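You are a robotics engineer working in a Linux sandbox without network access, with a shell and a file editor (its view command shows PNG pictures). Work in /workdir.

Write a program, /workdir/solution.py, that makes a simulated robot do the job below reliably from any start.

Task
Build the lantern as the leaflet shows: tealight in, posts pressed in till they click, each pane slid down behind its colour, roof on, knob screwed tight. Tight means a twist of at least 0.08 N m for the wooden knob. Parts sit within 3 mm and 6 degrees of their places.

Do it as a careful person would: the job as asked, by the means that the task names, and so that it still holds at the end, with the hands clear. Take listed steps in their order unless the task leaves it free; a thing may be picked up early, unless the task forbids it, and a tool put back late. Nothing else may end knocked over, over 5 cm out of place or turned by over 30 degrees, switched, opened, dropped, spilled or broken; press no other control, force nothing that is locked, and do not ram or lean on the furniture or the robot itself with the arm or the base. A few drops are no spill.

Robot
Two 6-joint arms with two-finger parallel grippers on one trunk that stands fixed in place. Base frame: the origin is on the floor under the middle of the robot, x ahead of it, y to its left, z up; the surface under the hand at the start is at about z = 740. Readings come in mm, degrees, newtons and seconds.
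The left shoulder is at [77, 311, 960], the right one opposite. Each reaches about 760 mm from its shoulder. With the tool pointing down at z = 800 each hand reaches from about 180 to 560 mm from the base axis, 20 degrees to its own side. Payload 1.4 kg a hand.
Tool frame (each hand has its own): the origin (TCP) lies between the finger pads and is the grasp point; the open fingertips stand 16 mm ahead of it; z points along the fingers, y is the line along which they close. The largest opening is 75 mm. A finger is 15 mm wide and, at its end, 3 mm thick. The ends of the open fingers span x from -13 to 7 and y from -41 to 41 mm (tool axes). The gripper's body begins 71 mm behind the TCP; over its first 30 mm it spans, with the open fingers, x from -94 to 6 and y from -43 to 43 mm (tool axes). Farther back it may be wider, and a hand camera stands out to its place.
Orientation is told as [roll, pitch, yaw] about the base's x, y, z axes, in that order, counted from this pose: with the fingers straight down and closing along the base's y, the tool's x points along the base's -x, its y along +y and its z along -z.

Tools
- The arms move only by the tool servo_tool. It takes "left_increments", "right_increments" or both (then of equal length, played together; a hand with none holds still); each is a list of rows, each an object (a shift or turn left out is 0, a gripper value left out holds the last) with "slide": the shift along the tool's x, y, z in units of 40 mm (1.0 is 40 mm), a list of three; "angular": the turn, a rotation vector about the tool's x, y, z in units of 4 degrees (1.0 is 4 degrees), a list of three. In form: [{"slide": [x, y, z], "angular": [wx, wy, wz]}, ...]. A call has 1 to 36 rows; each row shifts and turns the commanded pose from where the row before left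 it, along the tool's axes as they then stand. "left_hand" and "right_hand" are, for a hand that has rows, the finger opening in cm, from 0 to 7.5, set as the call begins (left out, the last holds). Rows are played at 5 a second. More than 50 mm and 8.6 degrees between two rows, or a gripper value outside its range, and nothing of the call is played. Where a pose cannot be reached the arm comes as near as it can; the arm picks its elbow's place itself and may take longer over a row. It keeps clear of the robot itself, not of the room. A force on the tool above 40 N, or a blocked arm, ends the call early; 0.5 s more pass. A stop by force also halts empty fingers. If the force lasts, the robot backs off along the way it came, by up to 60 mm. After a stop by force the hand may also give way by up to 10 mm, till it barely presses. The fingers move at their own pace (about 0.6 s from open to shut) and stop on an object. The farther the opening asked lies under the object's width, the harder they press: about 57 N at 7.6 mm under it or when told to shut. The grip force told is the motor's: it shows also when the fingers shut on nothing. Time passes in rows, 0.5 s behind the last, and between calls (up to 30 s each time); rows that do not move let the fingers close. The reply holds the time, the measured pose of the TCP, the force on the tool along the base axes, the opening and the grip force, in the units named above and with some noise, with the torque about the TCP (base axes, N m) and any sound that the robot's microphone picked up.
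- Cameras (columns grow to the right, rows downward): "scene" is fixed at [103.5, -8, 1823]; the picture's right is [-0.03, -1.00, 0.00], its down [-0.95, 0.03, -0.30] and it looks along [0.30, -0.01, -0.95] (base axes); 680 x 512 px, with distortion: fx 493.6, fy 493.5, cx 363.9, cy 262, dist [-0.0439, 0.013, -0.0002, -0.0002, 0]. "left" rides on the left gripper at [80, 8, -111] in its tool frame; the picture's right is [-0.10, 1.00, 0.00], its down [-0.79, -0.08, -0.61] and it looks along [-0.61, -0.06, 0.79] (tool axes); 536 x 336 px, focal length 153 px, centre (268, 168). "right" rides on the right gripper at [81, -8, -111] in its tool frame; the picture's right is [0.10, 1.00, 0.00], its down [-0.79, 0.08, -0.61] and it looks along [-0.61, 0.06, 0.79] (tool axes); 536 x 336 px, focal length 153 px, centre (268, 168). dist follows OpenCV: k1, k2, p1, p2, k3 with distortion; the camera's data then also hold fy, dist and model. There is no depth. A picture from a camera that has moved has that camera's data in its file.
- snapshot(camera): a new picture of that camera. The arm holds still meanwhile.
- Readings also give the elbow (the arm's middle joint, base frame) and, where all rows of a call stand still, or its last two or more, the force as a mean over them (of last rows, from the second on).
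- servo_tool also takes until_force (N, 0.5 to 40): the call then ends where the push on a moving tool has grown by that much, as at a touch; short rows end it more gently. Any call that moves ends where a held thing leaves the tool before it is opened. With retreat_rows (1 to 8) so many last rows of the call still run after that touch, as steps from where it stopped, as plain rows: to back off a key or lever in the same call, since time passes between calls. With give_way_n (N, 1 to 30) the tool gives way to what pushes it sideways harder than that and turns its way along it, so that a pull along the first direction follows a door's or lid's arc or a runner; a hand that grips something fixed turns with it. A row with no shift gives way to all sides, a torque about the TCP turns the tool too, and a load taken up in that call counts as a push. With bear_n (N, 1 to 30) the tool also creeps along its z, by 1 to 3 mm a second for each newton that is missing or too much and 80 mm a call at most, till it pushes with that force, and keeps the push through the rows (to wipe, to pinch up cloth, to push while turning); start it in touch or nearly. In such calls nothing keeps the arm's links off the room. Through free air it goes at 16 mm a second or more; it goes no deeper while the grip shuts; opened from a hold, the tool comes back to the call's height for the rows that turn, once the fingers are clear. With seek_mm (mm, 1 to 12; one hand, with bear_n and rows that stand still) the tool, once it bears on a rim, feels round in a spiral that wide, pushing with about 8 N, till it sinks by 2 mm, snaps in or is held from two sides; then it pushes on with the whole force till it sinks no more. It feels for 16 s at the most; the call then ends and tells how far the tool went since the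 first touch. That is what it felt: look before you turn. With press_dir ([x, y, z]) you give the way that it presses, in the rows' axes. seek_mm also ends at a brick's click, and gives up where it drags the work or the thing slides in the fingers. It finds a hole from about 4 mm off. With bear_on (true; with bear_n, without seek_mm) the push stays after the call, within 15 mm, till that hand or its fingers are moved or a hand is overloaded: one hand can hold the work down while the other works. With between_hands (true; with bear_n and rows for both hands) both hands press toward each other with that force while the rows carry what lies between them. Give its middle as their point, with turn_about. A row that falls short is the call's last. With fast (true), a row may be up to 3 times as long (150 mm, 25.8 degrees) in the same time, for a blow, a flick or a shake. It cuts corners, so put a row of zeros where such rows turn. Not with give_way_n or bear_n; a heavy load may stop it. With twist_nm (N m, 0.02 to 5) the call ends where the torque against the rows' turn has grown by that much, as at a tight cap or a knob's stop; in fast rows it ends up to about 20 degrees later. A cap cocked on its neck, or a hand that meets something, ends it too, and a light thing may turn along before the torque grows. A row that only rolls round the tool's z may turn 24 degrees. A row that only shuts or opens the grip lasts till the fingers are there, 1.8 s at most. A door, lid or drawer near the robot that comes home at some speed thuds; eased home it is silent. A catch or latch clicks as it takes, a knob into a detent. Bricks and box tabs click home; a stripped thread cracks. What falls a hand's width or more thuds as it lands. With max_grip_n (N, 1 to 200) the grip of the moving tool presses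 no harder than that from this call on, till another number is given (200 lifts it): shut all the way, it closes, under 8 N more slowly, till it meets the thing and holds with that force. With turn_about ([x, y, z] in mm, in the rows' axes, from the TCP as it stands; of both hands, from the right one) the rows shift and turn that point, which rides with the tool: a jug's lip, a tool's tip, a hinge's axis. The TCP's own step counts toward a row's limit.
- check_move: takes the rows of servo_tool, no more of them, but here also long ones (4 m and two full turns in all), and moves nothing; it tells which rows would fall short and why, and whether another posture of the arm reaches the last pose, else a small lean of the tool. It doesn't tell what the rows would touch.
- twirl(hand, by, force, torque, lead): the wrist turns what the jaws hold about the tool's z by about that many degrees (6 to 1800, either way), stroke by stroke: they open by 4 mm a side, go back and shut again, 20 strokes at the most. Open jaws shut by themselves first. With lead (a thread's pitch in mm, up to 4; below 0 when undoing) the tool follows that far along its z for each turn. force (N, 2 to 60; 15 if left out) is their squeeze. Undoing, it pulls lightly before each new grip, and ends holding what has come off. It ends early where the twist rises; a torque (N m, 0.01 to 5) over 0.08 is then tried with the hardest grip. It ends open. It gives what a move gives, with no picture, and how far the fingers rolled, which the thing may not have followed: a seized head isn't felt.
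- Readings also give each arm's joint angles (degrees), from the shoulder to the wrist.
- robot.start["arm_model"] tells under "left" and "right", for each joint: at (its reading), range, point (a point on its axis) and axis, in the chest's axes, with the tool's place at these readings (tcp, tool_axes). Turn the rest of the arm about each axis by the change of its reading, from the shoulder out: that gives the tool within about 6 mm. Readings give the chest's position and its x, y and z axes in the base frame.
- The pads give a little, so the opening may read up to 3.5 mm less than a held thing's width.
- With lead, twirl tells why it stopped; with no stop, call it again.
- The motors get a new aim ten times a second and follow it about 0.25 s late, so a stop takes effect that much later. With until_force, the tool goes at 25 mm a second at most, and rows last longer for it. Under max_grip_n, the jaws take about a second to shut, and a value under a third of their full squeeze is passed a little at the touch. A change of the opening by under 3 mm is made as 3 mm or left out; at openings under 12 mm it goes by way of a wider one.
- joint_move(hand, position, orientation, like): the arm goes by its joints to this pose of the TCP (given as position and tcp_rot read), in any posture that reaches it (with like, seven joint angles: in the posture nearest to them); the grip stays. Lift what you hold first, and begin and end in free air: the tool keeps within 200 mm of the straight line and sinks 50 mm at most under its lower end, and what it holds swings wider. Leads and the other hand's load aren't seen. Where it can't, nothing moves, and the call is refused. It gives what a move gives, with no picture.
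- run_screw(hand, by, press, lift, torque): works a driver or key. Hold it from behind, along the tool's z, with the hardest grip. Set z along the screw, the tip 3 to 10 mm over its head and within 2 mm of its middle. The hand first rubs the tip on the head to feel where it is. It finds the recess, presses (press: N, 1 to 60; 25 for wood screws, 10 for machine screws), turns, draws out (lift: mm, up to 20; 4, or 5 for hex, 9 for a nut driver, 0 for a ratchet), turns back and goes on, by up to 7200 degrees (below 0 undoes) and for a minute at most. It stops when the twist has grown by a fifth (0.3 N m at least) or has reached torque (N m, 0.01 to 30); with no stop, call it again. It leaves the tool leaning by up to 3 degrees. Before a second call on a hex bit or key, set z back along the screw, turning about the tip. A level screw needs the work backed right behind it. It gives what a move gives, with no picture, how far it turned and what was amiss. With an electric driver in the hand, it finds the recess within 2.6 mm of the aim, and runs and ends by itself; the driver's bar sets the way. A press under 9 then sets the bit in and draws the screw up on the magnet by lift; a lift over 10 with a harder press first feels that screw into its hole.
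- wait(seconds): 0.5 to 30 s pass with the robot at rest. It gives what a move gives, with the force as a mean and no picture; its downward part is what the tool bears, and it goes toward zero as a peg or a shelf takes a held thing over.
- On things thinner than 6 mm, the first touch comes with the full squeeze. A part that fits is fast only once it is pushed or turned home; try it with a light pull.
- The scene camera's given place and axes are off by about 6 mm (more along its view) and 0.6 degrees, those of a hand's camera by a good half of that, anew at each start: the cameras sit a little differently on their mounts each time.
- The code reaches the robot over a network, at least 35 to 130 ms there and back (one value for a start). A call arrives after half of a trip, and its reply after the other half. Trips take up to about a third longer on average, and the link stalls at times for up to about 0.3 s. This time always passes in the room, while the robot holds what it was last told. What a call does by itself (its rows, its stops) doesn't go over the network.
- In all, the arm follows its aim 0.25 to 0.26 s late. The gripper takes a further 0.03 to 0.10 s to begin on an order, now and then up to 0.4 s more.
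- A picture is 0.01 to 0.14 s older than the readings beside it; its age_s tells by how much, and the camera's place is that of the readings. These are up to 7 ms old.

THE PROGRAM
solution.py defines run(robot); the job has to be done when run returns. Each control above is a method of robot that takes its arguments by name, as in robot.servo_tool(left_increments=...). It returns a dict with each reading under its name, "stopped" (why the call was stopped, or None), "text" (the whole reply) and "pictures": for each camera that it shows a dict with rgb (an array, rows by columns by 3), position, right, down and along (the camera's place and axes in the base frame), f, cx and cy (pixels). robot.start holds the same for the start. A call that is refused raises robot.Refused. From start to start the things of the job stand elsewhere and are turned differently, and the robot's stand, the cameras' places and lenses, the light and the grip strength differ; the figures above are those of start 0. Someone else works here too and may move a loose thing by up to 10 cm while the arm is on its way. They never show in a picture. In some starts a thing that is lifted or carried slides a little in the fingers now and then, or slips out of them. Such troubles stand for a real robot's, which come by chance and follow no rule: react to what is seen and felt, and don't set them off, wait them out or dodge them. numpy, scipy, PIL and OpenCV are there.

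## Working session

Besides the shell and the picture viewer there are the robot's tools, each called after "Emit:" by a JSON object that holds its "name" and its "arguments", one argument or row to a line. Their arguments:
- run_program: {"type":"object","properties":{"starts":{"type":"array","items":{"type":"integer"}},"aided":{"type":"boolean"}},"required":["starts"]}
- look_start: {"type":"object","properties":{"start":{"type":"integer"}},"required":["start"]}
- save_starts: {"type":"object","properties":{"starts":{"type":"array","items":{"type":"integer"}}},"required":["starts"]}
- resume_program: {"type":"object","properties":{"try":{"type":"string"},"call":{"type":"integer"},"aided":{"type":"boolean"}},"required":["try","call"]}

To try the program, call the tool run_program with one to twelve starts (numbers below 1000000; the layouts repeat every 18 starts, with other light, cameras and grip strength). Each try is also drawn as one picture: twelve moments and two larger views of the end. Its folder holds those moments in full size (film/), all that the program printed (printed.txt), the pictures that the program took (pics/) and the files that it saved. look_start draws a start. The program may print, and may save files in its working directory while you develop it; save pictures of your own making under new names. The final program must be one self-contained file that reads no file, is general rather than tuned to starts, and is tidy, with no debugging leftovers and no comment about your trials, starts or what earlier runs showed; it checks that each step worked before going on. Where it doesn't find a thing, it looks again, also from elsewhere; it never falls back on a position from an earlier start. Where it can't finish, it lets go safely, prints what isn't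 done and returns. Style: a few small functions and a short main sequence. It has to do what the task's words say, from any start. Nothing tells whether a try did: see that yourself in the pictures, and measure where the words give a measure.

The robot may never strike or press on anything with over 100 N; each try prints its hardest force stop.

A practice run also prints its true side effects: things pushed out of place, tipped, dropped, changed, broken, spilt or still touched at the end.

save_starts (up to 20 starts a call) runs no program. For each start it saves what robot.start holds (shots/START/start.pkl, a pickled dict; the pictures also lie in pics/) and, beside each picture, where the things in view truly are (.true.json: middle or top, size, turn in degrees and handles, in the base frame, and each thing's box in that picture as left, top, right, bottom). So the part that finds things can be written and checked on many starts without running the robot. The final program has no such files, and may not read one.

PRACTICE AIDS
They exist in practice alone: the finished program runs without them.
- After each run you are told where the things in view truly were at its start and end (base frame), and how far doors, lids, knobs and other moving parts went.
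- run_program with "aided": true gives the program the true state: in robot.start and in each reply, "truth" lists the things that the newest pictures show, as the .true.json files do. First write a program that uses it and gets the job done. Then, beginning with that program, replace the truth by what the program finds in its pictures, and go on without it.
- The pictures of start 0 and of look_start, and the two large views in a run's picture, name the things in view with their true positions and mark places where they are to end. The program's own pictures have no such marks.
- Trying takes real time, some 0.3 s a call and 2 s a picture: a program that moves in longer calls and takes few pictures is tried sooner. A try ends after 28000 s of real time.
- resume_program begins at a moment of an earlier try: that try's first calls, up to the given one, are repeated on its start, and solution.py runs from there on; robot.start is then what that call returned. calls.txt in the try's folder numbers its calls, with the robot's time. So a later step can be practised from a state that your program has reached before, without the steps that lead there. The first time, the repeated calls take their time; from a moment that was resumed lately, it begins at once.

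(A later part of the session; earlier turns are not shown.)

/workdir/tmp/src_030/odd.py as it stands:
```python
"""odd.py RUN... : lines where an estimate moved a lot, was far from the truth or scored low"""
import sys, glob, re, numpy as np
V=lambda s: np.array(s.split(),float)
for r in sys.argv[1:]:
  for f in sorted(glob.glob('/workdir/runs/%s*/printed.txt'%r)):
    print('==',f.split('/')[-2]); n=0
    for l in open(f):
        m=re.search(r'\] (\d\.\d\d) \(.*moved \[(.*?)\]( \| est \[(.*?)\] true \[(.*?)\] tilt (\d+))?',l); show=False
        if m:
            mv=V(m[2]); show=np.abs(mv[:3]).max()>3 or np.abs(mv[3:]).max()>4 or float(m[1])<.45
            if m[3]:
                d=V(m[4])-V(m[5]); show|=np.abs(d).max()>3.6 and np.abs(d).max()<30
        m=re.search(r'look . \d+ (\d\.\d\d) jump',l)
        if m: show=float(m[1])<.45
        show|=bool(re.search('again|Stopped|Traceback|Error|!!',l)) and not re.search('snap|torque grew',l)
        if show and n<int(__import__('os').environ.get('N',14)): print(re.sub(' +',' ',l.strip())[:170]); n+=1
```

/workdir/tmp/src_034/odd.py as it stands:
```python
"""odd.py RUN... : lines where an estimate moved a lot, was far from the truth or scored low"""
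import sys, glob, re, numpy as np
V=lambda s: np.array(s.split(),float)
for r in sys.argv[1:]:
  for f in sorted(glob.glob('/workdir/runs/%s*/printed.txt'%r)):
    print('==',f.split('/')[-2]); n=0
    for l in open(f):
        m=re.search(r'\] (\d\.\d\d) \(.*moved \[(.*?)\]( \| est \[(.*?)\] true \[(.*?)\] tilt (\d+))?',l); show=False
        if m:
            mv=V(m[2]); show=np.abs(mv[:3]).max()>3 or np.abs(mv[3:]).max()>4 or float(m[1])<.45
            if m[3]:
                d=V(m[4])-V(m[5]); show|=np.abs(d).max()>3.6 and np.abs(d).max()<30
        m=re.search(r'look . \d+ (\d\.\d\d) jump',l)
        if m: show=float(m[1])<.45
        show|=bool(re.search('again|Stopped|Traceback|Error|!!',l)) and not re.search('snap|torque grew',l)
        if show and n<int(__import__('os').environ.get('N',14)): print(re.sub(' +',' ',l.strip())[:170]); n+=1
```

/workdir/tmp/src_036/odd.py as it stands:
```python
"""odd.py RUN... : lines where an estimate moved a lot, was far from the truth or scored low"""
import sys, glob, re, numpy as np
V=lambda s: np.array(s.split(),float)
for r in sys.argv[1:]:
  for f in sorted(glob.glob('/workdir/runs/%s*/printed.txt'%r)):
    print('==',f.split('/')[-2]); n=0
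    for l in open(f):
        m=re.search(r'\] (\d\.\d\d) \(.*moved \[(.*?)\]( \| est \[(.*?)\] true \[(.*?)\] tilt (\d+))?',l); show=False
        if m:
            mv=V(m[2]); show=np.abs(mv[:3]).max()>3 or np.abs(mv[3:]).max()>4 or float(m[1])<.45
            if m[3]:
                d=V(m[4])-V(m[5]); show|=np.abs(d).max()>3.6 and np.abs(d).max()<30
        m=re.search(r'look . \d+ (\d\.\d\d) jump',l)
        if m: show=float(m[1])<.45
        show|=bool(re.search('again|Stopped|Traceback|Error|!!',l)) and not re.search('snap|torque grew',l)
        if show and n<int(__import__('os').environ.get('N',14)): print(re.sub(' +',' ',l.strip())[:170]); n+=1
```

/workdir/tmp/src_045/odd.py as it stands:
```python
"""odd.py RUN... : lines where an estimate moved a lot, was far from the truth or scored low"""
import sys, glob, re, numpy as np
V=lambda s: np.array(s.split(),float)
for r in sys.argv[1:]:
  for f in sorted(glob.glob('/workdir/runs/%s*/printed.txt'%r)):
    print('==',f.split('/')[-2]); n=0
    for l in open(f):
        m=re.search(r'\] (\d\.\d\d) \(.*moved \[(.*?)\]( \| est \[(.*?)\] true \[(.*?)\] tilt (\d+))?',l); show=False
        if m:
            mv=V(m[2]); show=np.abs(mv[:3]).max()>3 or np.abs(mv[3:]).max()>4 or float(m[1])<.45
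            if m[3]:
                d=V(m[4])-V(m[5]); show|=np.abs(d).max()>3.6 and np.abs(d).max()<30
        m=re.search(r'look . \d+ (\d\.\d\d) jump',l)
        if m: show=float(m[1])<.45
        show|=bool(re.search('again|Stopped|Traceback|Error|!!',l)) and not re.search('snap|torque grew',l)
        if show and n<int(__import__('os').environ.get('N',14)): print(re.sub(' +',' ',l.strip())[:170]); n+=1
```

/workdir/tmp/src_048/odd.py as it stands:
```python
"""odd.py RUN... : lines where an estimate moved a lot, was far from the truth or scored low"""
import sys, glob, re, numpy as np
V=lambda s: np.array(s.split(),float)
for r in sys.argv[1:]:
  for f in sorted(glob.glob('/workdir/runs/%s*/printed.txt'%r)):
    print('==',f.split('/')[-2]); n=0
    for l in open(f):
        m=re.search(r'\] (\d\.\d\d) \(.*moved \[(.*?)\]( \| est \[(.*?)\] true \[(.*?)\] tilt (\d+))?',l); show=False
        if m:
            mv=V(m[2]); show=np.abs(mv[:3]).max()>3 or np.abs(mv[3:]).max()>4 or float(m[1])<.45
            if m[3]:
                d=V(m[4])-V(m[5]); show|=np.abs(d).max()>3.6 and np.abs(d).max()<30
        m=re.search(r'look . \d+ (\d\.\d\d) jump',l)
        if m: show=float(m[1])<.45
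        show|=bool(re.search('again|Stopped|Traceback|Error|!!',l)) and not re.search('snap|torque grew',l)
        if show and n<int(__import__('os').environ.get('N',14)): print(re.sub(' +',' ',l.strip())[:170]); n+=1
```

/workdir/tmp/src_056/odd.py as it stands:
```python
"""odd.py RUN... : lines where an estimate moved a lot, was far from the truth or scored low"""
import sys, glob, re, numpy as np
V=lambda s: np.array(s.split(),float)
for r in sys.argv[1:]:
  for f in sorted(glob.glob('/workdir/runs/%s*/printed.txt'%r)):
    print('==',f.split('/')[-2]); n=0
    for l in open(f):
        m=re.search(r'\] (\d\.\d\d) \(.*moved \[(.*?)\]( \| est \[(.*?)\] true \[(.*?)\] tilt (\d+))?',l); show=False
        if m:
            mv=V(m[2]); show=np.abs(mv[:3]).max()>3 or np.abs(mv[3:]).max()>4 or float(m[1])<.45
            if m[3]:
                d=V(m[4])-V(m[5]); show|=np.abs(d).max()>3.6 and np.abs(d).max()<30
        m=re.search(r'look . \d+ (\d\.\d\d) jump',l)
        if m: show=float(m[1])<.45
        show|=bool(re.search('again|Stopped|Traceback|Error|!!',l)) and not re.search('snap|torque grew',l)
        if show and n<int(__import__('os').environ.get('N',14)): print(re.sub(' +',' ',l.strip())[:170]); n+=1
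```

Emit:
{"name": "run_program", "arguments": {
  "starts": [115,56,200,55,203,122,123,124,125,126,127,128],
  "aided": true
}}

```text
start 115: the program ran to its end; ended at 934 s after 623 calls; force stops 0; side effects: none; picture: runs/057_start115/film.png
truly, at the start (base frame, mm): beeswax tealight middle [525.0, -405.0, 756.0], turned -90.0 degrees; red glass pane middle [442.0, -315.0, 798.0], turned -90.0 degrees; blue glass pane middle [542.0, -200.0, 798.0], turned -90.0 degrees; yellow glass pane middle [442.0, -205.0, 798.0], turned -90.0 degrees; green glass pane middle [542.0, -310.0, 798.0], turned -90.0 degrees; lantern roof middle [433.0, 194.0, 777.0], turned 4.0 degrees; grooved lantern post middle [553.0, 275.0, 807.0], turned -90.0 degrees; grooved lantern post middle [553.0, 215.0, 807.0], turned -90.0 degrees; grooved lantern post middle [553.0, 155.0, 807.0], turned -90.0 degrees; grooved lantern post middle [553.0, 95.0, 807.0], turned -90.0 degrees; wooden knob middle [495.0, 392.0, 753.0], turned 23.0 degrees; purple moon cloth middle [418.0, 555.0, 763.0], its own corners [[350.0, 593.0, 740.0], [337.0, 482.0, 741.0], [557.0, 464.0, 740.0], [476.0, 664.0, 740.0]], 38% lying open
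truly, at the end (base frame, mm): red glass pane middle [443.0, -40.0, 818.0], turned -91.0 degrees; blue glass pane middle [487.0, -84.0, 818.0], turned 179.0 degrees; lantern roof middle [487.0, -40.0, 891.0], turned 0.0 degrees; grooved lantern post middle [443.0, 4.0, 814.0], turned -91.0 degrees; grooved lantern post middle [442.0, -84.0, 814.0], turned -90.0 degrees; grooved lantern post middle [530.0, -85.0, 814.0], turned -91.0 degrees; wooden knob middle [487.0, -40.0, 927.0], turned 166.0 degrees; slate lantern base middle [487.0, -40.0, 759.0], turned -91.0 degrees; lantern board middle [486.0, -41.0, 752.0], turned -90.0 degrees; lantern leaflet middle [711.0, -51.0, 873.0], turned -92.0 degrees
 look l 144 0.91 jump [ 0.3 -0.2 -0.2  0.1  0.1  0. ] base [ 1.8  0.3 -1.1]
[619 925s]     look l 145 0.95 jump [ 0.8 -0.2 -0.5  0.1  0.   0.1] base [ 1.8  0.3 -1.1]
[620 925s]     look r 146 0.77 jump [-0.1  0.1  0.1 -0.  -0.   0. ] base [ 1.4 -0.7 -0.9]
[620 925s]      at_home knob [145, 146] 0.66 () moved [ 0.5  1.8 -0.1 -0.1  0.  -0. ] | est [  1.9   1.1 157.7] true [  2.   0. 158.] tilt 0
The lantern is built.
[620 925s]     swing lack 0.48 2 [  2.   37.2 203.2]
[621 927s]     swing l [  3.8  37.2 243.9] yaw 1 lean 38 lag [1.8 0.  0.7]
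[622 931s]     swing l [-69.6 189.4 200.5] yaw -65 lean 55 lag [ 0.4 -0.6  0.4]
[623 934s]     fingers l 0 -> 0.0 42.3
[623 934s] END cpu 43 wall 1592

start 56: the program ran to its end; ended at 958 s after 681 calls; force stops 0; side effects: none; picture: runs/057_start56/film.png
truly, at the start (base frame, mm): beeswax tealight middle [510.0, -380.0, 756.0], turned -113.0 degrees; red glass pane middle [442.0, -265.0, 798.0], turned -90.0 degrees; blue glass pane middle [542.0, -150.0, 798.0], turned -90.0 degrees; yellow glass pane middle [442.0, -155.0, 798.0], turned -90.0 degrees; green glass pane middle [542.0, -260.0, 798.0], turned -90.0 degrees; lantern roof middle [434.0, 234.0, 777.0], turned -61.0 degrees; grooved lantern post middle [553.0, 325.0, 807.0], turned -90.0 degrees; grooved lantern post middle [553.0, 265.0, 807.0], turned -90.0 degrees; grooved lantern post middle [553.0, 205.0, 807.0], turned -90.0 degrees; grooved lantern post middle [553.0, 145.0, 807.0], turned -90.0 degrees; wooden knob middle [505.0, 380.0, 766.0], turned -90.0 degrees; purple moon cloth middle [418.0, 605.0, 763.0], its own corners [[350.0, 643.0, 740.0], [337.0, 532.0, 741.0], [557.0, 514.0, 740.0], [476.0, 714.0, 740.0]], 38% lying open
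truly, at the end (base frame, mm): red glass pane middle [443.0, 9.0, 818.0], turned -90.0 degrees; blue glass pane middle [486.0, -35.0, 818.0], turned -180.0 degrees; lantern roof middle [487.0, 9.0, 891.0], turned -89.0 degrees; grooved lantern post middle [443.0, 53.0, 814.0], turned -91.0 degrees; grooved lantern post middle [443.0, -35.0, 814.0], turned -90.0 degrees; grooved lantern post middle [531.0, -35.0, 814.0], turned -90.0 degrees; wooden knob middle [487.0, 9.0, 927.0], turned -60.0 degrees; slate lantern base middle [487.0, 9.0, 759.0], turned -90.0 degrees; lantern board middle [486.0, 10.0, 752.0], turned -90.0 degrees; lantern leaflet middle [724.0, 57.0, 873.0], turned -92.0 degrees
ok l 170 0.77 jump [ 0.5 -0.2 -0.   0.   0.   0.1] base [ 0.6 -0.7 -0.1]
[677 950s]     look l 171 0.84 jump [ 0.4  0.1  0.1 -0.  -0.   0. ] base [ 0.6 -0.7 -0.1]
[678 950s]     look r 172 0.80 jump [-0.   0.   0.1 -0.   0.   0. ] base [ 1.1 -1.4 -0.2]
[678 950s]      at_home knob [171, 172] 0.69 () moved [ 0.6  1.7  0.1  0.  -0.   0. ] | est [  1.6   0.3 157.9] true [  2.  -1. 158.] tilt 0
The lantern is built.
[678 950s]     swing lack 0.66 2 [ -4.   26.6 197.9]
[679 952s]     swing l [ -3.5  26.8 234.6] yaw 1 lean 41 lag [ 0.4  0.1 -3.3]
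[680 955s]     swing l [-70.6 190.6 198. ] yaw -64 lean 55 lag [-0.6  0.7 -1.8]
[681 958s]     fingers l 0 -> 0.0 36.6
[681 958s] END cpu 57 wall 1640

start 200: the program ran to its end; ended at 908 s after 637 calls; force stops 0; side effects: none; picture: runs/057_start200/film.png
truly, at the start (base frame, mm): beeswax tealight middle [510.0, -380.0, 756.0], turned -113.0 degrees; red glass pane middle [442.0, -265.0, 798.0], turned -90.0 degrees; blue glass pane middle [542.0, -150.0, 798.0], turned -90.0 degrees; yellow glass pane middle [442.0, -155.0, 798.0], turned -90.0 degrees; green glass pane middle [542.0, -260.0, 798.0], turned -90.0 degrees; lantern roof middle [434.0, 234.0, 777.0], turned -61.0 degrees; grooved lantern post middle [553.0, 325.0, 807.0], turned -90.0 degrees; grooved lantern post middle [553.0, 265.0, 807.0], turned -90.0 degrees; grooved lantern post middle [553.0, 205.0, 807.0], turned -90.0 degrees; grooved lantern post middle [553.0, 145.0, 807.0], turned -90.0 degrees; wooden knob middle [505.0, 380.0, 766.0], turned -90.0 degrees; purple moon cloth middle [418.0, 605.0, 763.0], its own corners [[350.0, 643.0, 740.0], [337.0, 532.0, 741.0], [557.0, 514.0, 740.0], [476.0, 714.0, 740.0]], 38% lying open
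truly, at the end (base frame, mm): red glass pane middle [442.0, 9.0, 818.0], turned -90.0 degrees; blue glass pane middle [487.0, -35.0, 818.0], turned -180.0 degrees; lantern roof middle [486.0, 9.0, 891.0], turned -89.0 degrees; grooved lantern post middle [442.0, 53.0, 814.0], turned -90.0 degrees; grooved lantern post middle [442.0, -35.0, 814.0], turned -89.0 degrees; grooved lantern post middle [530.0, -35.0, 814.0], turned -90.0 degrees; wooden knob middle [486.0, 9.0, 927.0], turned -29.0 degrees; slate lantern base middle [486.0, 9.0, 759.0], turned -90.0 degrees; lantern board middle [486.0, 10.0, 752.0], turned -90.0 degrees; lantern leaflet middle [724.0, 57.0, 873.0], turned -92.0 degrees
ok l 145 0.85 jump [ 0.3 -0.2 -0.3  0.   0.   0.1] base [ 0.8 -0.5  0.3]
[633 900s]     look l 146 0.94 jump [ 0.6 -0.1 -0.3  0.   0.1  0. ] base [ 0.8 -0.5  0.3]
[634 900s]     look r 147 0.77 jump [-0.   0.1  0.  -0.   0.   0. ] base [ 0.6 -1.2 -0.1]
[634 900s]      at_home knob [146, 147] 0.69 () moved [ 0.4  1.8  0.3 -0.1  0.   0. ] | est [  1.    0.6 158.1] true [  1.  -1. 158.] tilt 0
The lantern is built.
[634 900s]     swing lack 0.65 2 [ -1.2  30.9 198.5]
[635 901s]     swing l [  1.3  30.3 236.3] yaw 5 lean 39 lag [ 2.5 -0.6 -2.1]
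[636 905s]     swing l [-69.  189.8 198.7] yaw -64 lean 56 lag [ 1.  -0.1 -1.2]
[637 908s]     fingers l 0 -> 0.0 26.7
[637 908s] END cpu 45 wall 1614

start 55: the program ran to its end; ended at 962 s after 633 calls; force stops 0; side effects: none; picture: runs/057_start55/film.png
truly, at the start (base frame, mm): beeswax tealight middle [540.0, -383.0, 756.0], turned -108.0 degrees; red glass pane middle [442.0, -265.0, 798.0], turned -90.0 degrees; blue glass pane middle [542.0, -150.0, 798.0], turned -90.0 degrees; yellow glass pane middle [442.0, -155.0, 798.0], turned -90.0 degrees; green glass pane middle [542.0, -260.0, 798.0], turned -90.0 degrees; lantern roof middle [449.0, 230.0, 777.0], turned -82.0 degrees; grooved lantern post middle [553.0, 325.0, 807.0], turned -90.0 degrees; grooved lantern post middle [553.0, 265.0, 807.0], turned -90.0 degrees; grooved lantern post middle [553.0, 205.0, 807.0], turned -90.0 degrees; grooved lantern post middle [553.0, 145.0, 807.0], turned -90.0 degrees; wooden knob middle [496.0, 403.0, 762.0], turned 90.0 degrees; purple moon cloth middle [418.0, 605.0, 763.0], its own corners [[350.0, 643.0, 740.0], [337.0, 532.0, 741.0], [557.0, 514.0, 740.0], [476.0, 714.0, 740.0]], 38% lying open
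truly, at the end (base frame, mm): red glass pane middle [443.0, 9.0, 818.0], turned -90.0 degrees; blue glass pane middle [487.0, -35.0, 818.0], turned -180.0 degrees; green glass pane middle [487.0, 53.0, 818.0], turned -180.0 degrees; lantern roof middle [487.0, 10.0, 891.0], turned -90.0 degrees; grooved lantern post middle [443.0, 53.0, 814.0], turned -90.0 degrees; grooved lantern post middle [443.0, -35.0, 814.0], turned -90.0 degrees; grooved lantern post middle [531.0, 53.0, 814.0], turned -89.0 degrees; grooved lantern post middle [531.0, -35.0, 814.0], turned -90.0 degrees; wooden knob middle [487.0, 10.0, 927.0], turned 179.0 degrees; slate lantern base middle [487.0, 9.0, 759.0], turned -90.0 degrees; lantern board middle [486.0, 10.0, 752.0], turned -90.0 degrees; lantern leaflet middle [711.0, 23.0, 873.0], turned -91.0 degrees
ook l 151 0.94 jump [ 0.2 -0.1 -0.5  0.   0.  -0. ] base [ 0.5 -0.2 -0.1]
[629 954s]     look l 152 0.93 jump [ 0.9  0.6  0.2 -0.1  0.   0. ] base [ 0.5 -0.2 -0.1]
[630 954s]     look r 153 0.79 jump [-0.   0.1  0.  -0.   0.   0. ] base [ 1.1 -1.3 -0.4]
[630 954s]      at_home knob [152, 153] 0.81 () moved [ 0.5  1.4  0.3 -0.1 -0.   0. ] | est [  1.6   0.1 158.1] true [  2.   0. 158.] tilt 0
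The lantern is built.
[630 954s]     swing lack 0.75 2 [ -4.2  31.8 194.7]
[631 956s]     swing l [ -4.1  32.4 233. ] yaw 2 lean 38 lag [ 0.1  0.6 -1.8]
[632 959s]     swing l [-70.7 189.9 199.6] yaw -64 lean 55 lag [-0.7 -0.2 -0.4]
[633 962s]     fingers l 0 -> 0.0 9.5
[633 962s] END cpu 66 wall 1688

start 203: the program ran to its end; ended at 860 s after 581 calls; force stops 0; side effects: none; picture: runs/057_start203/film.png
truly, at the start (base frame, mm): beeswax tealight middle [472.0, -396.0, 755.0], turned -168.0 degrees; red glass pane middle [392.0, -265.0, 798.0], turned -90.0 degrees; blue glass pane middle [492.0, -150.0, 798.0], turned -90.0 degrees; yellow glass pane middle [392.0, -155.0, 798.0], turned -90.0 degrees; green glass pane middle [492.0, -260.0, 798.0], turned -90.0 degrees; lantern roof middle [399.0, 230.0, 777.0], turned -82.0 degrees; grooved lantern post middle [503.0, 325.0, 807.0], turned -90.0 degrees; grooved lantern post middle [503.0, 265.0, 807.0], turned -90.0 degrees; grooved lantern post middle [503.0, 205.0, 807.0], turned -90.0 degrees; grooved lantern post middle [503.0, 145.0, 807.0], turned -90.0 degrees; wooden knob middle [443.0, 341.0, 762.0], turned 157.0 degrees; purple moon cloth middle [368.0, 605.0, 763.0], its own corners [[300.0, 643.0, 740.0], [287.0, 532.0, 741.0], [507.0, 514.0, 740.0], [426.0, 714.0, 740.0]], 38% lying open
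truly, at the end (base frame, mm): red glass pane middle [393.0, 9.0, 818.0], turned -90.0 degrees; blue glass pane middle [437.0, -35.0, 818.0], turned -180.0 degrees; lantern roof middle [437.0, 9.0, 891.0], turned 1.0 degrees; grooved lantern post middle [393.0, 53.0, 814.0], turned -90.0 degrees; grooved lantern post middle [393.0, -35.0, 814.0], turned -91.0 degrees; grooved lantern post middle [481.0, -35.0, 814.0], turned -91.0 degrees; wooden knob middle [437.0, 9.0, 927.0], turned -155.0 degrees; slate lantern base middle [437.0, 9.0, 759.0], turned -90.0 degrees; lantern board middle [436.0, 9.0, 752.0], turned -90.0 degrees; lantern leaflet middle [669.0, 30.0, 873.0], turned -90.0 degrees
ok l 145 0.89 jump [ 0.2 -0.  -0.1  0.   0.   0. ] base [ 0.7 -0.5 -0.1]
[577 852s]     look l 146 0.94 jump [ 0.8  0.4  0.1 -0.   0.   0. ] base [ 0.7 -0.5 -0.1]
[578 852s]     look r 147 0.83 jump [ 0.   0.1  0.  -0.   0.   0. ] base [ 1.  -0.6 -0.1]
[578 852s]      at_home knob [146, 147] 0.76 () moved [ 0.7  0.6  0.4 -0.2 -0.1 -0. ] | est [  1.7  -0.  158.2] true [  2.  -1. 158.] tilt 0
The lantern is built.
[578 852s]     swing lack 0.69 2 [ -5.2  31.2 196.8]
[579 854s]     swing l [ -4.3  31.1 235.3] yaw 7 lean 38 lag [ 0.9 -0.1 -1.5]
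[580 857s]     swing l [-72.5 190.2 199.5] yaw -64 lean 55 lag [-2.5  0.2 -0.4]
[581 860s]     fingers l 0 -> 0.0 36.3
[581 860s] END cpu 47 wall 1444

start 122: the program ran to its end; ended at 866 s after 605 calls; force stops 0; side effects: none; picture: runs/057_start122/film.png
truly, at the start (base frame, mm): beeswax tealight middle [542.0, -376.0, 756.0], turned 125.0 degrees; red glass pane middle [442.0, -265.0, 798.0], turned -90.0 degrees; blue glass pane middle [542.0, -150.0, 798.0], turned -90.0 degrees; yellow glass pane middle [442.0, -155.0, 798.0], turned -90.0 degrees; green glass pane middle [542.0, -260.0, 798.0], turned -90.0 degrees; lantern roof middle [449.0, 230.0, 777.0], turned -82.0 degrees; grooved lantern post middle [553.0, 325.0, 807.0], turned -90.0 degrees; grooved lantern post middle [553.0, 265.0, 807.0], turned -90.0 degrees; grooved lantern post middle [553.0, 205.0, 807.0], turned -90.0 degrees; grooved lantern post middle [553.0, 145.0, 807.0], turned -90.0 degrees; wooden knob middle [498.0, 350.0, 762.0], turned -66.0 degrees; purple moon cloth middle [418.0, 605.0, 763.0], its own corners [[350.0, 643.0, 740.0], [337.0, 532.0, 741.0], [557.0, 514.0, 740.0], [476.0, 714.0, 740.0]], 38% lying open
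truly, at the end (base frame, mm): red glass pane middle [443.0, 10.0, 818.0], turned -90.0 degrees; blue glass pane middle [487.0, -35.0, 818.0], turned 180.0 degrees; lantern roof middle [486.0, 10.0, 891.0], turned -89.0 degrees; grooved lantern post middle [443.0, 54.0, 814.0], turned -90.0 degrees; grooved lantern post middle [442.0, -34.0, 814.0], turned -90.0 degrees; grooved lantern post middle [530.0, -34.0, 814.0], turned -90.0 degrees; wooden knob middle [486.0, 10.0, 927.0], turned -147.0 degrees; slate lantern base middle [486.0, 10.0, 759.0], turned -90.0 degrees; lantern board middle [486.0, 10.0, 752.0], turned -90.0 degrees; lantern leaflet middle [712.0, 8.0, 873.0], turned -91.0 degrees
k l 140 0.95 jump [ 0.4 -0.1 -0.2  0.   0.   0.1] base [ 0.6  0.6 -0.3]
[601 857s]     look l 141 0.98 jump [ 0.3  0.2 -0.  -0.   0.   0. ] base [ 0.8  0.5 -0.3]
[602 857s]     look r 142 0.77 jump [-0.1  0.   0.  -0.  -0.   0. ] base [ 1.   0.2 -0.3]
[602 857s]      at_home knob [141, 142] 0.84 () moved [ 0.3  1.3  0.2  0.   0.1 -0. ] | est [  1.3   1.5 158. ] true [  1.   0. 158.] tilt 0
The lantern is built.
[602 857s]     swing lack 0.62 2 [ -5.6  31.2 198.3]
[603 859s]     swing l [ -2.3  28.1 237.3] yaw 19 lean 37 lag [ 0.4 -0.9 -1.8]
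[604 863s]     swing l [-71.5 189.9 199.4] yaw -64 lean 56 lag [-1.5 -0.1 -0.6]
[605 866s]     fingers l 0 -> 0.0 39.8
[605 866s] END cpu 40 wall 1497

start 123: the program ran to its end; ended at 901 s after 586 calls; force stops 0; side effects: none; picture: runs/057_start123/film.png
truly, at the start (base frame, mm): beeswax tealight middle [438.0, -445.0, 747.0], turned -28.0 degrees; red glass pane middle [442.0, -265.0, 798.0], turned -90.0 degrees; blue glass pane middle [542.0, -150.0, 798.0], turned -90.0 degrees; yellow glass pane middle [442.0, -155.0, 798.0], turned -90.0 degrees; green glass pane middle [542.0, -260.0, 798.0], turned -90.0 degrees; lantern roof middle [447.0, 247.0, 777.0], turned 101.0 degrees; grooved lantern post middle [553.0, 325.0, 807.0], turned -90.0 degrees; grooved lantern post middle [553.0, 265.0, 807.0], turned -90.0 degrees; grooved lantern post middle [553.0, 205.0, 807.0], turned -90.0 degrees; grooved lantern post middle [553.0, 145.0, 807.0], turned -90.0 degrees; wooden knob middle [502.0, 437.0, 753.0], turned -177.0 degrees; purple moon cloth middle [418.0, 605.0, 763.0], its own corners [[350.0, 643.0, 740.0], [337.0, 532.0, 741.0], [557.0, 514.0, 740.0], [476.0, 714.0, 740.0]], 38% lying open
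truly, at the end (base frame, mm): red glass pane middle [442.0, 9.0, 818.0], turned -90.0 degrees; blue glass pane middle [486.0, -35.0, 818.0], turned 180.0 degrees; lantern roof middle [486.0, 9.0, 891.0], turned 91.0 degrees; grooved lantern post middle [443.0, 53.0, 814.0], turned -90.0 degrees; grooved lantern post middle [442.0, -35.0, 814.0], turned -90.0 degrees; grooved lantern post middle [530.0, -35.0, 814.0], turned -180.0 degrees; wooden knob middle [486.0, 9.0, 927.0], turned -164.0 degrees; slate lantern base middle [486.0, 9.0, 759.0], turned -90.0 degrees; lantern board middle [486.0, 9.0, 752.0], turned -90.0 degrees; lantern leaflet middle [722.0, 31.0, 873.0], turned -90.0 degrees
 look l 140 0.91 jump [ 0.5 -0.4 -0.3  0.1  0.1  0.1] base [ 1.1 -0.7 -0.3]
[582 893s]     look l 141 0.96 jump [ 1.1 -0.2 -0.4  0.1  0.   0.1] base [ 1.1 -0.7 -0.3]
[583 893s]     look r 142 0.77 jump [ 0.   0.1  0.1 -0.   0.   0. ] base [ 0.8 -1.6 -0.5]
[583 893s]      at_home knob [141, 142] 0.72 () moved [ 0.3  2.   0.3 -0.   0.   0. ] | est [  1.1   0.4 158.1] true [  1.  -1. 158.] tilt 0
The lantern is built.
[583 893s]     swing lack 0.62 2 [ -5.4  30.8 200. ]
[584 894s]     swing l [ -4.2  33.8 241.5] yaw 7 lean 39 lag [1.3 3.1 1.4]
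[585 898s]     swing l [-71.1 190.6 198. ] yaw -64 lean 55 lag [-1.   0.5 -2.1]
[586 901s]     fingers l 0 -> 0.0 38.9
[586 901s] END cpu 41 wall 1502

start 124: the program ran to its end; ended at 902 s after 615 calls; force stops 0; side effects: none; picture: runs/057_start124/film.png
truly, at the start (base frame, mm): beeswax tealight middle [476.0, -462.0, 747.0], turned 174.0 degrees; red glass pane middle [442.0, -265.0, 798.0], turned -90.0 degrees; blue glass pane middle [542.0, -150.0, 798.0], turned -90.0 degrees; yellow glass pane middle [442.0, -155.0, 798.0], turned -90.0 degrees; green glass pane middle [542.0, -260.0, 798.0], turned -90.0 degrees; lantern roof middle [449.0, 230.0, 777.0], turned -82.0 degrees; grooved lantern post middle [553.0, 325.0, 807.0], turned -90.0 degrees; grooved lantern post middle [553.0, 265.0, 807.0], turned -90.0 degrees; grooved lantern post middle [553.0, 205.0, 807.0], turned -90.0 degrees; grooved lantern post middle [553.0, 145.0, 807.0], turned -90.0 degrees; wooden knob middle [505.0, 380.0, 766.0], turned -90.0 degrees; purple moon cloth middle [418.0, 605.0, 763.0], its own corners [[350.0, 643.0, 740.0], [337.0, 532.0, 741.0], [557.0, 514.0, 740.0], [476.0, 714.0, 740.0]], 38% lying open
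truly, at the end (base frame, mm): red glass pane middle [443.0, 9.0, 818.0], turned -90.0 degrees; blue glass pane middle [486.0, -35.0, 818.0], turned 180.0 degrees; lantern roof middle [487.0, 9.0, 891.0], turned -89.0 degrees; grooved lantern post middle [443.0, 53.0, 814.0], turned -89.0 degrees; grooved lantern post middle [443.0, -35.0, 814.0], turned -90.0 degrees; grooved lantern post middle [531.0, -35.0, 814.0], turned 180.0 degrees; wooden knob middle [487.0, 9.0, 927.0], turned -88.0 degrees; slate lantern base middle [487.0, 9.0, 759.0], turned -90.0 degrees; lantern board middle [486.0, 9.0, 752.0], turned -90.0 degrees; lantern leaflet middle [716.0, 0.0, 873.0], turned -88.0 degrees
ok l 144 0.85 jump [ 0.2 -0.1 -0.2  0.   0.   0. ] base [ 1.1 -0.3 -0.5]
[611 894s]     look l 145 0.96 jump [ 0.4  0.4  0.2 -0.1  0.   0. ] base [ 1.1 -0.3 -0.5]
[612 894s]     look r 146 0.79 jump [ 0.   0.1  0.1 -0.   0.   0. ] base [ 0.8 -1.1 -0.6]
[612 894s]      at_home knob [145, 146] 0.74 () moved [ 0.6  1.1  0.4 -0.   0.   0. ] | est [  1.4   0.  158.1] true [  2.  -1. 158.] tilt 0
The lantern is built.
[612 894s]     swing lack 0.68 2 [ -3.3  32.2 196.7]
[613 896s]     swing l [ -1.5  34.  236.6] yaw 4 lean 40 lag [ 1.7  1.9 -0. ]
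[614 900s]     swing l [-70.1 190.8 199.4] yaw -64 lean 56 lag [-0.1  0.8 -0.4]
[615 902s]     fingers l 0 -> 0.0 36.4
[615 902s] END cpu 40 wall 1531

start 125: the program ran to its end; ended at 942 s after 651 calls; force stops 0; side effects: none; picture: runs/057_start125/film.png
truly, at the start (base frame, mm): beeswax tealight middle [534.0, -398.0, 754.0], turned -126.0 degrees; red glass pane middle [442.0, -265.0, 798.0], turned -90.0 degrees; blue glass pane middle [542.0, -150.0, 798.0], turned -90.0 degrees; yellow glass pane middle [442.0, -155.0, 798.0], turned -90.0 degrees; green glass pane middle [542.0, -260.0, 798.0], turned -90.0 degrees; lantern roof middle [449.0, 230.0, 777.0], turned -82.0 degrees; grooved lantern post middle [553.0, 325.0, 807.0], turned -90.0 degrees; grooved lantern post middle [553.0, 265.0, 807.0], turned -90.0 degrees; grooved lantern post middle [553.0, 205.0, 807.0], turned -90.0 degrees; grooved lantern post middle [553.0, 145.0, 807.0], turned -90.0 degrees; wooden knob middle [494.0, 429.0, 753.0], turned 33.0 degrees; purple moon cloth middle [418.0, 605.0, 763.0], its own corners [[350.0, 643.0, 740.0], [337.0, 532.0, 741.0], [557.0, 514.0, 740.0], [476.0, 714.0, 740.0]], 38% lying open
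truly, at the end (base frame, mm): red glass pane middle [443.0, 10.0, 818.0], turned -90.0 degrees; blue glass pane middle [487.0, -35.0, 818.0], turned -180.0 degrees; green glass pane middle [488.0, 53.0, 818.0], turned 180.0 degrees; lantern roof middle [487.0, 9.0, 891.0], turned -179.0 degrees; grooved lantern post middle [443.0, 53.0, 814.0], turned -90.0 degrees; grooved lantern post middle [443.0, -35.0, 814.0], turned -89.0 degrees; grooved lantern post middle [531.0, 53.0, 814.0], turned -90.0 degrees; grooved lantern post middle [531.0, -35.0, 814.0], turned -90.0 degrees; wooden knob middle [487.0, 9.0, 927.0], turned -177.0 degrees; slate lantern base middle [487.0, 9.0, 759.0], turned -90.0 degrees; lantern board middle [486.0, 10.0, 752.0], turned -90.0 degrees; lantern leaflet middle [718.0, 4.0, 873.0], turned -91.0 degrees
ok l 156 0.94 jump [ 0.4 -0.2 -0.4  0.   0.   0.1] base [ 1.1 -0.6 -0.6]
[647 934s]     look l 157 0.97 jump [ 1.3 -0.3 -0.6  0.1  0.2  0.2] base [ 1.1 -0.6 -0.6]
[648 934s]     look r 158 0.79 jump [-0.1  0.2  0.1 -0.  -0.   0. ] base [ 0.8 -1.1 -0.7]
[648 934s]      at_home knob [157, 158] 0.71 () moved [ 1.2  2.5  0.5  0.   0.  -0. ] | est [  2.    1.3 158.3] true [  2.  -1. 158.] tilt 0
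The lantern is built.
[648 934s]     swing lack 0.67 2 [ -4.9  33.1 195.4]
[649 936s]     swing l [ -2.7  33.4 234. ] yaw 5 lean 39 lag [ 2.1  0.3 -1.4]
[650 940s]     swing l [-71.  190.6 198.9] yaw -64 lean 55 lag [-1.1  0.7 -1. ]
[651 942s]     fingers l 0 -> 0.0 32.5
[651 942s] END cpu 58 wall 1569

start 126: the program ran to its end; ended at 876 s after 589 calls; force stops 0; side effects: none; picture: runs/057_start126/film.png
truly, at the start (base frame, mm): beeswax tealight middle [429.0, -436.0, 747.0], turned -18.0 degrees; red glass pane middle [392.0, -265.0, 798.0], turned -90.0 degrees; blue glass pane middle [492.0, -150.0, 798.0], turned -90.0 degrees; yellow glass pane middle [392.0, -155.0, 798.0], turned -90.0 degrees; green glass pane middle [492.0, -260.0, 798.0], turned -90.0 degrees; lantern roof middle [399.0, 230.0, 777.0], turned -82.0 degrees; grooved lantern post middle [503.0, 325.0, 807.0], turned -90.0 degrees; grooved lantern post middle [503.0, 265.0, 807.0], turned -90.0 degrees; grooved lantern post middle [503.0, 205.0, 807.0], turned -90.0 degrees; grooved lantern post middle [503.0, 145.0, 807.0], turned -90.0 degrees; wooden knob middle [455.0, 380.0, 766.0], turned -90.0 degrees; slate lantern base middle [435.0, 10.0, 759.0], turned -90.0 degrees; lantern board middle [435.0, 10.0, 752.0], turned -90.0 degrees; purple moon cloth middle [368.0, 605.0, 763.0], its own corners [[300.0, 643.0, 740.0], [287.0, 532.0, 741.0], [507.0, 514.0, 740.0], [426.0, 714.0, 740.0]], 38% lying open; lantern leaflet middle [675.0, 49.0, 873.0], turned -92.0 degrees
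truly, at the end (base frame, mm): red glass pane middle [393.0, 9.0, 818.0], turned -90.0 degrees; blue glass pane middle [437.0, -35.0, 818.0], turned 180.0 degrees; lantern roof middle [437.0, 9.0, 891.0], turned 1.0 degrees; grooved lantern post middle [393.0, 53.0, 814.0], turned -90.0 degrees; grooved lantern post middle [393.0, -35.0, 814.0], turned -90.0 degrees; grooved lantern post middle [481.0, -36.0, 814.0], turned -90.0 degrees; wooden knob middle [437.0, 9.0, 927.0], turned -88.0 degrees; slate lantern base middle [437.0, 9.0, 759.0], turned -90.0 degrees; lantern board middle [436.0, 9.0, 752.0], turned -90.0 degrees; lantern leaflet middle [675.0, 49.0, 873.0], turned -92.0 degrees
 l 144 0.92 jump [ 0.4 -0.2 -0.5  0.1  0.1  0.1] base [ 1.3 -0.3 -0. ]
[585 869s]     look l 145 0.93 jump [ 0.6 -0.   0.1 -0.   0.1  0. ] base [ 1.3 -0.3 -0. ]
[586 869s]     look r 146 0.79 jump [-0.   0.2  0.1 -0.   0.   0. ] base [ 1.2 -1.3 -0.2]
[586 869s]      at_home knob [145, 146] 0.78 () moved [ 0.9  0.7 -0.2 -0.  -0.   0. ] | est [  2.1  -0.5 157.6] true [  2.  -1. 158.] tilt 0
The lantern is built.
[586 869s]     swing lack 0.60 2 [ -2.5  29.6 199.2]
[587 870s]     swing l [ -1.3  29.9 236.3] yaw -10 lean 41 lag [ 1.3  0.3 -2.9]
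[588 873s]     swing l [-71.7 189.9 199. ] yaw -64 lean 56 lag [-1.5 -0.1 -1.1]
[589 876s]     fingers l 0 -> 0.0 38.8
[589 876s] END cpu 44 wall 1526

start 127: the program ran to its end; ended at 958 s after 681 calls; force stops 0; side effects: none; picture: runs/057_start127/film.png
truly, at the start (base frame, mm): beeswax tealight middle [540.0, -383.0, 756.0], turned -108.0 degrees; red glass pane middle [442.0, -265.0, 798.0], turned -90.0 degrees; blue glass pane middle [542.0, -150.0, 798.0], turned -90.0 degrees; yellow glass pane middle [442.0, -155.0, 798.0], turned -90.0 degrees; green glass pane middle [542.0, -260.0, 798.0], turned -90.0 degrees; lantern roof middle [449.0, 230.0, 777.0], turned -82.0 degrees; grooved lantern post middle [553.0, 325.0, 807.0], turned -90.0 degrees; grooved lantern post middle [553.0, 265.0, 807.0], turned -90.0 degrees; grooved lantern post middle [553.0, 205.0, 807.0], turned -90.0 degrees; grooved lantern post middle [553.0, 145.0, 807.0], turned -90.0 degrees; wooden knob middle [496.0, 403.0, 762.0], turned 90.0 degrees; purple moon cloth middle [418.0, 605.0, 763.0], its own corners [[350.0, 643.0, 740.0], [337.0, 532.0, 741.0], [557.0, 514.0, 740.0], [476.0, 714.0, 740.0]], 38% lying open
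truly, at the end (base frame, mm): red glass pane middle [442.0, 10.0, 818.0], turned -90.0 degrees; blue glass pane middle [487.0, -34.0, 818.0], turned -180.0 degrees; lantern roof middle [486.0, 10.0, 891.0], turned -89.0 degrees; grooved lantern post middle [442.0, 54.0, 814.0], turned -90.0 degrees; grooved lantern post middle [442.0, -34.0, 814.0], turned -89.0 degrees; grooved lantern post middle [530.0, -34.0, 814.0], turned 179.0 degrees; wooden knob middle [486.0, 10.0, 927.0], turned -149.0 degrees; slate lantern base middle [486.0, 10.0, 759.0], turned -90.0 degrees; lantern board middle [486.0, 10.0, 752.0], turned -90.0 degrees; lantern leaflet middle [711.0, 23.0, 873.0], turned -91.0 degrees
ok l 161 0.96 jump [ 0.2 -0.2 -0.4  0.   0.   0. ] base [ 0.5  0.1 -0.1]
[677 950s]     look l 162 0.97 jump [ 0.2  0.3 -0.2 -0.1  0.   0. ] base [ 0.5  0.2 -0. ]
[678 950s]     look r 163 0.82 jump [-0.   0.1  0.  -0.   0.   0. ] base [ 0.8 -0.1 -0.1]
[678 950s]      at_home knob [162, 163] 0.80 () moved [ 0.   0.5  0.4 -0.1  0.1 -0. ] | est [  0.8   0.4 158.2] true [  1.   0. 158.] tilt 0
The lantern is built.
[678 950s]     swing lack 0.57 2 [ -4.6  35.5 200.4]
[679 952s]     swing l [  7.   28.6 242.9] yaw 18 lean 36 lag [ 1.9  0.4 -0.4]
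[680 955s]     swing l [-71.5 190.7 199.1] yaw -64 lean 55 lag [-1.5  0.7 -0.9]
[681 958s]     fingers l 0 -> 0.0 9.7
[681 958s] END cpu 58 wall 1592

start 128: the program ran to its end; ended at 910 s after 587 calls; force stops 0; side effects: none; picture: runs/057_start128/film.png
truly, at the start (base frame, mm): beeswax tealight middle [510.0, -380.0, 756.0], turned -113.0 degrees; red glass pane middle [442.0, -265.0, 798.0], turned -90.0 degrees; blue glass pane middle [542.0, -150.0, 798.0], turned -90.0 degrees; yellow glass pane middle [442.0, -155.0, 798.0], turned -90.0 degrees; green glass pane middle [542.0, -260.0, 798.0], turned -90.0 degrees; lantern roof middle [434.0, 234.0, 777.0], turned -61.0 degrees; grooved lantern post middle [553.0, 325.0, 807.0], turned -90.0 degrees; grooved lantern post middle [553.0, 265.0, 807.0], turned -90.0 degrees; grooved lantern post middle [553.0, 205.0, 807.0], turned -90.0 degrees; grooved lantern post middle [553.0, 145.0, 807.0], turned -90.0 degrees; wooden knob middle [505.0, 380.0, 766.0], turned -90.0 degrees; purple moon cloth middle [418.0, 605.0, 763.0], its own corners [[350.0, 643.0, 740.0], [337.0, 532.0, 741.0], [557.0, 514.0, 740.0], [476.0, 714.0, 740.0]], 38% lying open
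truly, at the end (base frame, mm): red glass pane middle [443.0, 9.0, 818.0], turned -90.0 degrees; blue glass pane middle [486.0, -34.0, 818.0], turned -180.0 degrees; lantern roof middle [487.0, 9.0, 891.0], turned -89.0 degrees; grooved lantern post middle [443.0, 53.0, 814.0], turned -89.0 degrees; grooved lantern post middle [443.0, -35.0, 814.0], turned -90.0 degrees; grooved lantern post middle [531.0, -35.0, 814.0], turned -90.0 degrees; wooden knob middle [487.0, 9.0, 927.0], turned -74.0 degrees; slate lantern base middle [487.0, 9.0, 759.0], turned -90.0 degrees; lantern board middle [486.0, 10.0, 752.0], turned -90.0 degrees; lantern leaflet middle [724.0, 57.0, 873.0], turned -92.0 degrees
ok l 140 0.90 jump [ 0.4 -0.2 -0.2  0.1  0.1  0.1] base [ 1.1 -0.1  0.1]
[583 902s]     look l 141 0.96 jump [ 0.   0.3 -0.1 -0.1 -0.  -0. ] base [ 1.1 -0.1  0.1]
[584 902s]     look r 142 0.79 jump [ 0.   0.1  0.  -0.   0.   0. ] base [ 1.1 -0.6 -0.1]
[584 902s]      at_home knob [141, 142] 0.69 () moved [ 0.4  0.6 -0.1 -0.1 -0.   0. ] | est [  1.4  -0.  157.7] true [  2.  -1. 158.] tilt 0
The lantern is built.
[584 902s]     swing lack 0.67 2 [ -3.4  30.4 199.3]
[585 904s]     swing l [ -2.8  31.6 238.4] yaw 5 lean 39 lag [ 0.7  1.2 -0.9]
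[586 907s]     swing l [-70.9 191.  199.6] yaw -64 lean 55 lag [-0.9  1.  -0.3]
[587 910s]     fingers l 0 -> 0.0 35.3
[587 910s] END cpu 43 wall 1570
```

```bash
cd /workdir; grep -c "trying again" runs/057*/printed.txt; grep -h "trying again" runs/057*/printed.txt; grep -h "fingers left\|fingers right" runs/057*/printed.txt; N=8 python src/odd.py 057 | cut -c1-170
```

```text
runs/057_start115/printed.txt:0
runs/057_start122/printed.txt:0
runs/057_start123/printed.txt:0
runs/057_start124/printed.txt:0
runs/057_start125/printed.txt:0
runs/057_start126/printed.txt:0
runs/057_start127/printed.txt:1
runs/057_start128/printed.txt:0
runs/057_start200/printed.txt:1
runs/057_start203/printed.txt:1
runs/057_start55/printed.txt:1
runs/057_start56/printed.txt:4
the tealight does not sit in its place; trying again
the left arm met something; trying again
the knob is not where it was; trying again
the knob is not where it was; trying again
the knob is not where it was; trying again
the knob is not where it was; trying again
the knob is not where it was; trying again
the knob does not sit in its place; trying again
[8 9s] fingers right True [0.8 0.5 2.4]
[8 9s] fingers left True [-4.6  0.9 -4.5]
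[8 8s] fingers right True [ 2.  -0.5  6.7]
[8 8s] fingers left True [-3.6  1.  -5.4]
[8 9s] fingers right True [-0.5  1.6 -0.1]
[8 9s] fingers left True [ 2.9 -0.2 -6.5]
[8 9s] fingers right True [-1.   1.   3.1]
[8 9s] fingers left True [-1.2  3.2 -2.3]
[8 8s] fingers right True [ 1.5  0.2 -4.3]
[8 8s] fingers left True [-0.5  2.9 -0.5]
[8 8s] fingers right True [-3.6  1.4  0.3]
[8 8s] fingers left True [-0.1 -2.3 -3.5]
[8 8s] fingers right True [-2.9  3.5  1.5]
[8 8s] fingers left True [-1.2 -1.2  8.2]
[8 9s] fingers right True [-0.4 -1.5  5.1]
[8 9s] fingers left True [-1.1 -1.4 -4.2]
[8 8s] fingers right True [-0.   4.  -5.7]
[8 8s] fingers left True [-1.4 -1.  -5.8]
[8 8s] fingers right True [-2.   1.5 -1. ]
[8 8s] fingers left True [ 2.3 -1.7  6. ]
[8 9s] fingers right True [ 1.2 -1.3 -3.4]
[8 9s] fingers left True [-3.   0.1  0.9]
[8 8s] fingers right True [0.9 0.2 5.1]
[8 8s] fingers left True [1.8 1.1 2.1]
== 057_start115
[403 467s] watch roof [107] 0.71 (0.71 0.70) moved [-0.7 0.1 -0.6 -0.1 0.9 0.3] | est [-60.4 237. 41.7] true [-56. 235. 40.] tilt 1
[446 521s] look l 120 0.00 jump [0. 0. 0. 0. 0. 0.] base [ 0.5 -0.8 -0.2]
[449 524s] look l 122 0.00 jump [0. 0. 0. 0. 0. 0.] base [ 0.5 -1.1 -0.3]
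[459 533s] look l 124 0.00 jump [0. 0. 0. 0. 0. 0.] base [ 0.4 -1.2 -0.3]
[462 534s] look l 126 0.00 jump [0. 0. 0. 0. 0. 0.] base [ 0.5 -1.2 -0.4]
[473 557s] look l 128 0.00 jump [0. 0. 0. 0. 0. 0.] base [ 0.4 -1.3 -0.4]
== 057_start122
[179 188s] confirm post [53] 0.89 (0.89 0.88) moved [-0.2 0.3 -1.5 -0.1 0.5 0.1] | est [ 67. 316.7 34.4] true [ 68. 315. 38.] tilt 0
[190 198s] watch post [56, 57] 0.66 (0.56 0.66) moved [ 0.3 -0. -0.6 0. -4.8 -0. ] | est [-45.6 44.5 78.4] true [-44. 44. 81.] tilt 1
== 057_start123
[398 452s] watch roof [107] 0.71 (0.71 0.71) moved [ 0.5 -0.2 -1.8 0. 1.6 0.2] | est [-45.9 238.9 41.5] true [-42. 238. 40.] tilt 1
[441 501s] look l 120 0.00 jump [0. 0. 0. 0. 0. 0.] base [ 0.3 -0.4 -0.2]
[444 503s] look l 122 0.00 jump [0. 0. 0. 0. 0. 0.] base [ 0.3 -0.8 -0.4]
[455 525s] look l 124 0.00 jump [0. 0. 0. 0. 0. 0.] base [ 0.4 -0.8 -0.4]
== 057_start124
[195 217s] watch post [55] 0.53 (0.53 0.59) moved [ 0.5 -0.8 -0.6 0.3 0.2 -0.5] | est [ 67.4 314.8 88.9] true [ 65. 313. 72.] tilt 11
[198 220s] watch post [56, 57] 0.61 (0.43 0.61) moved [ 8.7 -0.8 -4.1 0.3 -10.5 -0.4] | est [-52.1 43. 75.3] true [-50. 43. 62.] tilt 12
[201 222s] watch post [58, 59] 0.79 (0.65 0.79) moved [10.4 -0.6 8.7 0.1 -0.4 -0.3] | est [-40.6 43.6 54.2] true [-41. 43. 55.] tilt 0
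[212 233s] watch post [60, 61] 0.79 (0.53 0.79) moved [-0.8 -0.2 0.5 -0.2 9.6 0.1] | est [-44.9 44.5 61.9] true [-44. 45. 61.] tilt 9
[458 512s] confirm knob [122] 0.40 (0.40 0.44) moved [-0.1 0.1 0.2 -0.1 -0.1 -0.3] | est [ 20.6 372.4 -3.8] true [ 20. 370. -3.] tilt 0
== 057_start125
[29 37s] confirm tealight [12] 0.90 (0.90 0.90) moved [-2.3 -1.8 3.4 -0.3 -0.3 -0.1] | est [ 50.9 -409.7 -17.6] true [ 49. -408. -15.] tilt 21
[499 558s] look l 136 0.00 jump [0. 0. 0. 0. 0. 0.] base [ 0.1 0.2 -0.1]
[502 560s] look l 138 0.00 jump [0. 0. 0. 0. 0. 0.] base [ 0.4 0.1 -0.1]
[515 583s] look l 140 0.00 jump [0. 0. 0. 0. 0. 0.] base [ 0.5 -0.1 -0.2]
== 057_start126
== 057_start127
[59 64s] at_home tealight [20, 21] 0.94 () moved [ 0.4 0.3 2.2 1. -6. 0.4] | est [0.5 0.5 4.4] true [1. 0. 4.] tilt 6
the tealight does not sit in its place; trying again
[67 72s] confirm tealight [24] 0.87 (0.87 0.88) moved [ 0. 0.1 -0.4 0.1 0.1 0.4] | est [-2.7 0.3 6.7] true [1. 0. 4.] tilt 6
[69 73s] confirm tealight [25] 0.82 (0.82 0.79) moved [-0.2 -0.1 -0.3 0.1 0.1 0.1] | est [-2.9 0.3 6.4] true [1. 0. 4.] tilt 6
[71 74s] confirm tealight [26] 0.64 (0.64 0.67) moved [ 0.2 -0. -0.3 -0. -0.1 0.3] | est [-2.7 0.2 6.1] true [1. 0. 4.] tilt 6
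[78 81s] watch tealight [27, 28] 0.73 (0.73 0.72) moved [ 0.4 0. 0.6 -0. 0.4 0. ] | est [-3.2 1.1 37.1] true [ 1. 1. 35.] tilt 0
[81 84s] watch tealight [29, 30] 0.83 (0.17 0.83) moved [-4.3 -0.1 4.3 0.1 4.6 -0. ] | est [ 4.7 3. 37.1] true [ 3. 3. 37.] tilt 5
== 057_start128
== 057_start200
[187 196s] confirm post [53] 0.89 (0.89 0.89) moved [-0.3 0.5 -2. -0. 0.3 0.1] | est [ 66.8 316.7 33.8] true [ 68. 315. 38.] tilt 0
[195 204s] watch post [55] 0.67 (0.67 0.74) moved [-0.8 0.2 -0.7 0.1 0.2 -0.1] | est [ 63.2 316. 87.1] true [ 67. 315. 90.] tilt 1
[407 438s] !! stopped in row 5 (left hand): the held thing left the tool; the commanded pose is now the measured one []
the left arm met something; trying again
== 057_start203
[30 39s] confirm tealight [12] 0.78 (0.78 0.81) moved [-4. -1.4 4.8 -0.7 -0.3 2. ] | est [ 37.5 -407.5 -16. ] true [ 37. -406. -14.] tilt 24
[426 477s] confirm knob [118] 0.37 (0.37 0.40) moved [ 0.1 -0.1 0.3 0.2 0.2 0.2] | est [ 8.6 331.5 -8. ] true [ 8. 331. -7.] tilt 90
the knob is not where it was; trying again
[448 504s] look l 125 0.00 jump [0. 0. 0. 0. 0. 0.] base [0.5 0.1 0.2]
[451 506s] look l 127 0.00 jump [0. 0. 0. 0. 0. 0.] base [0.4 0.1 0.1]
[462 528s] look l 129 0.00 jump [0. 0. 0. 0. 0. 0.] base [ 0.4 -0.1 0.1]
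== 057_start55
[192 212s] watch post [56, 57] 0.73 (0.58 0.73) moved [ 0.2 -0.6 -3.3 0.4 -1.4 -0.5] | est [-48.4 45.1 82.9] true [-48. 45. 82.] tilt 1
[392 443s] confirm roof [106] 0.72 (0.72 0.74) moved [-2.1 0.4 0.2 -0.3 1. 0.1] | est [-40.1 221.3 9.9] true [-36. 220. 8.] tilt 0
[398 449s] watch roof [107] 0.68 (0.68 0.67) moved [-0.7 -0.3 -0. 0. 0.4 0.3] | est [-44.6 222. 40.9] true [-41. 221. 39.] tilt 1
[428 490s] confirm knob [116] 0.01 (0.01 0.03) moved [-0.1 0.3 0.2 0.1 -0.1 0.1] | est [-18.9 375.9 -7.6] true [-70. 342. -7.] tilt 90
the knob is not where it was; trying again
[483 569s] look l 131 0.00 jump [0. 0. 0. 0. 0. 0.] base [-0.3 0.1 -0.1]
[486 571s] look l 133 0.00 jump [0. 0. 0. 0. 0. 0.] base [ 0.2 -0.1 -0. ]
[499 595s] look l 135 0.00 jump [0. 0. 0. 0. 0. 0.] base [ 0.3 -0.3 -0.1]
== 057_start56
[10 10s] look l 4 0.34 jump [0. 0. 0. 0. 0. 0.] base [0. 0. 0.]
[12 13s] look l 5 0.39 jump [ 4. -7.4 -2.7 -0.9 -0.2 -0.9] base [-3.1 -0.2 1.2]
[451 482s] confirm knob [123] 0.33 (0.33 0.32) moved [-0.2 -0.3 0.3 -0.1 0. -0.4] | est [ 19.6 370.7 -3.6] true [ 20. 370. -3.] tilt 0
the knob is not where it was; trying again
[464 497s] confirm knob [128] 0.31 (0.31 0.34) moved [-0.2 -0. 0.6 0. -0.1 0. ] | est [ 20.5 371.6 -3.7] true [ 20. 370. -3.] tilt 0
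the knob is not where it was; trying again
[475 511s] confirm knob [132] 0.42 (0.42 0.41) moved [-0.2 -0.2 0.2 -0.1 0. 0.1] | est [ 20.7 370.5 -4.3] true [ 20. 370. -3.] tilt 0
[477 513s] confirm knob [133] 0.37 (0.37 0.37) moved [-0.2 -0.3 0.5 -0. -0.2 -0.1] | est [ 20.5 370.2 -3.8] true [ 20. 370. -3.] tilt 0
```

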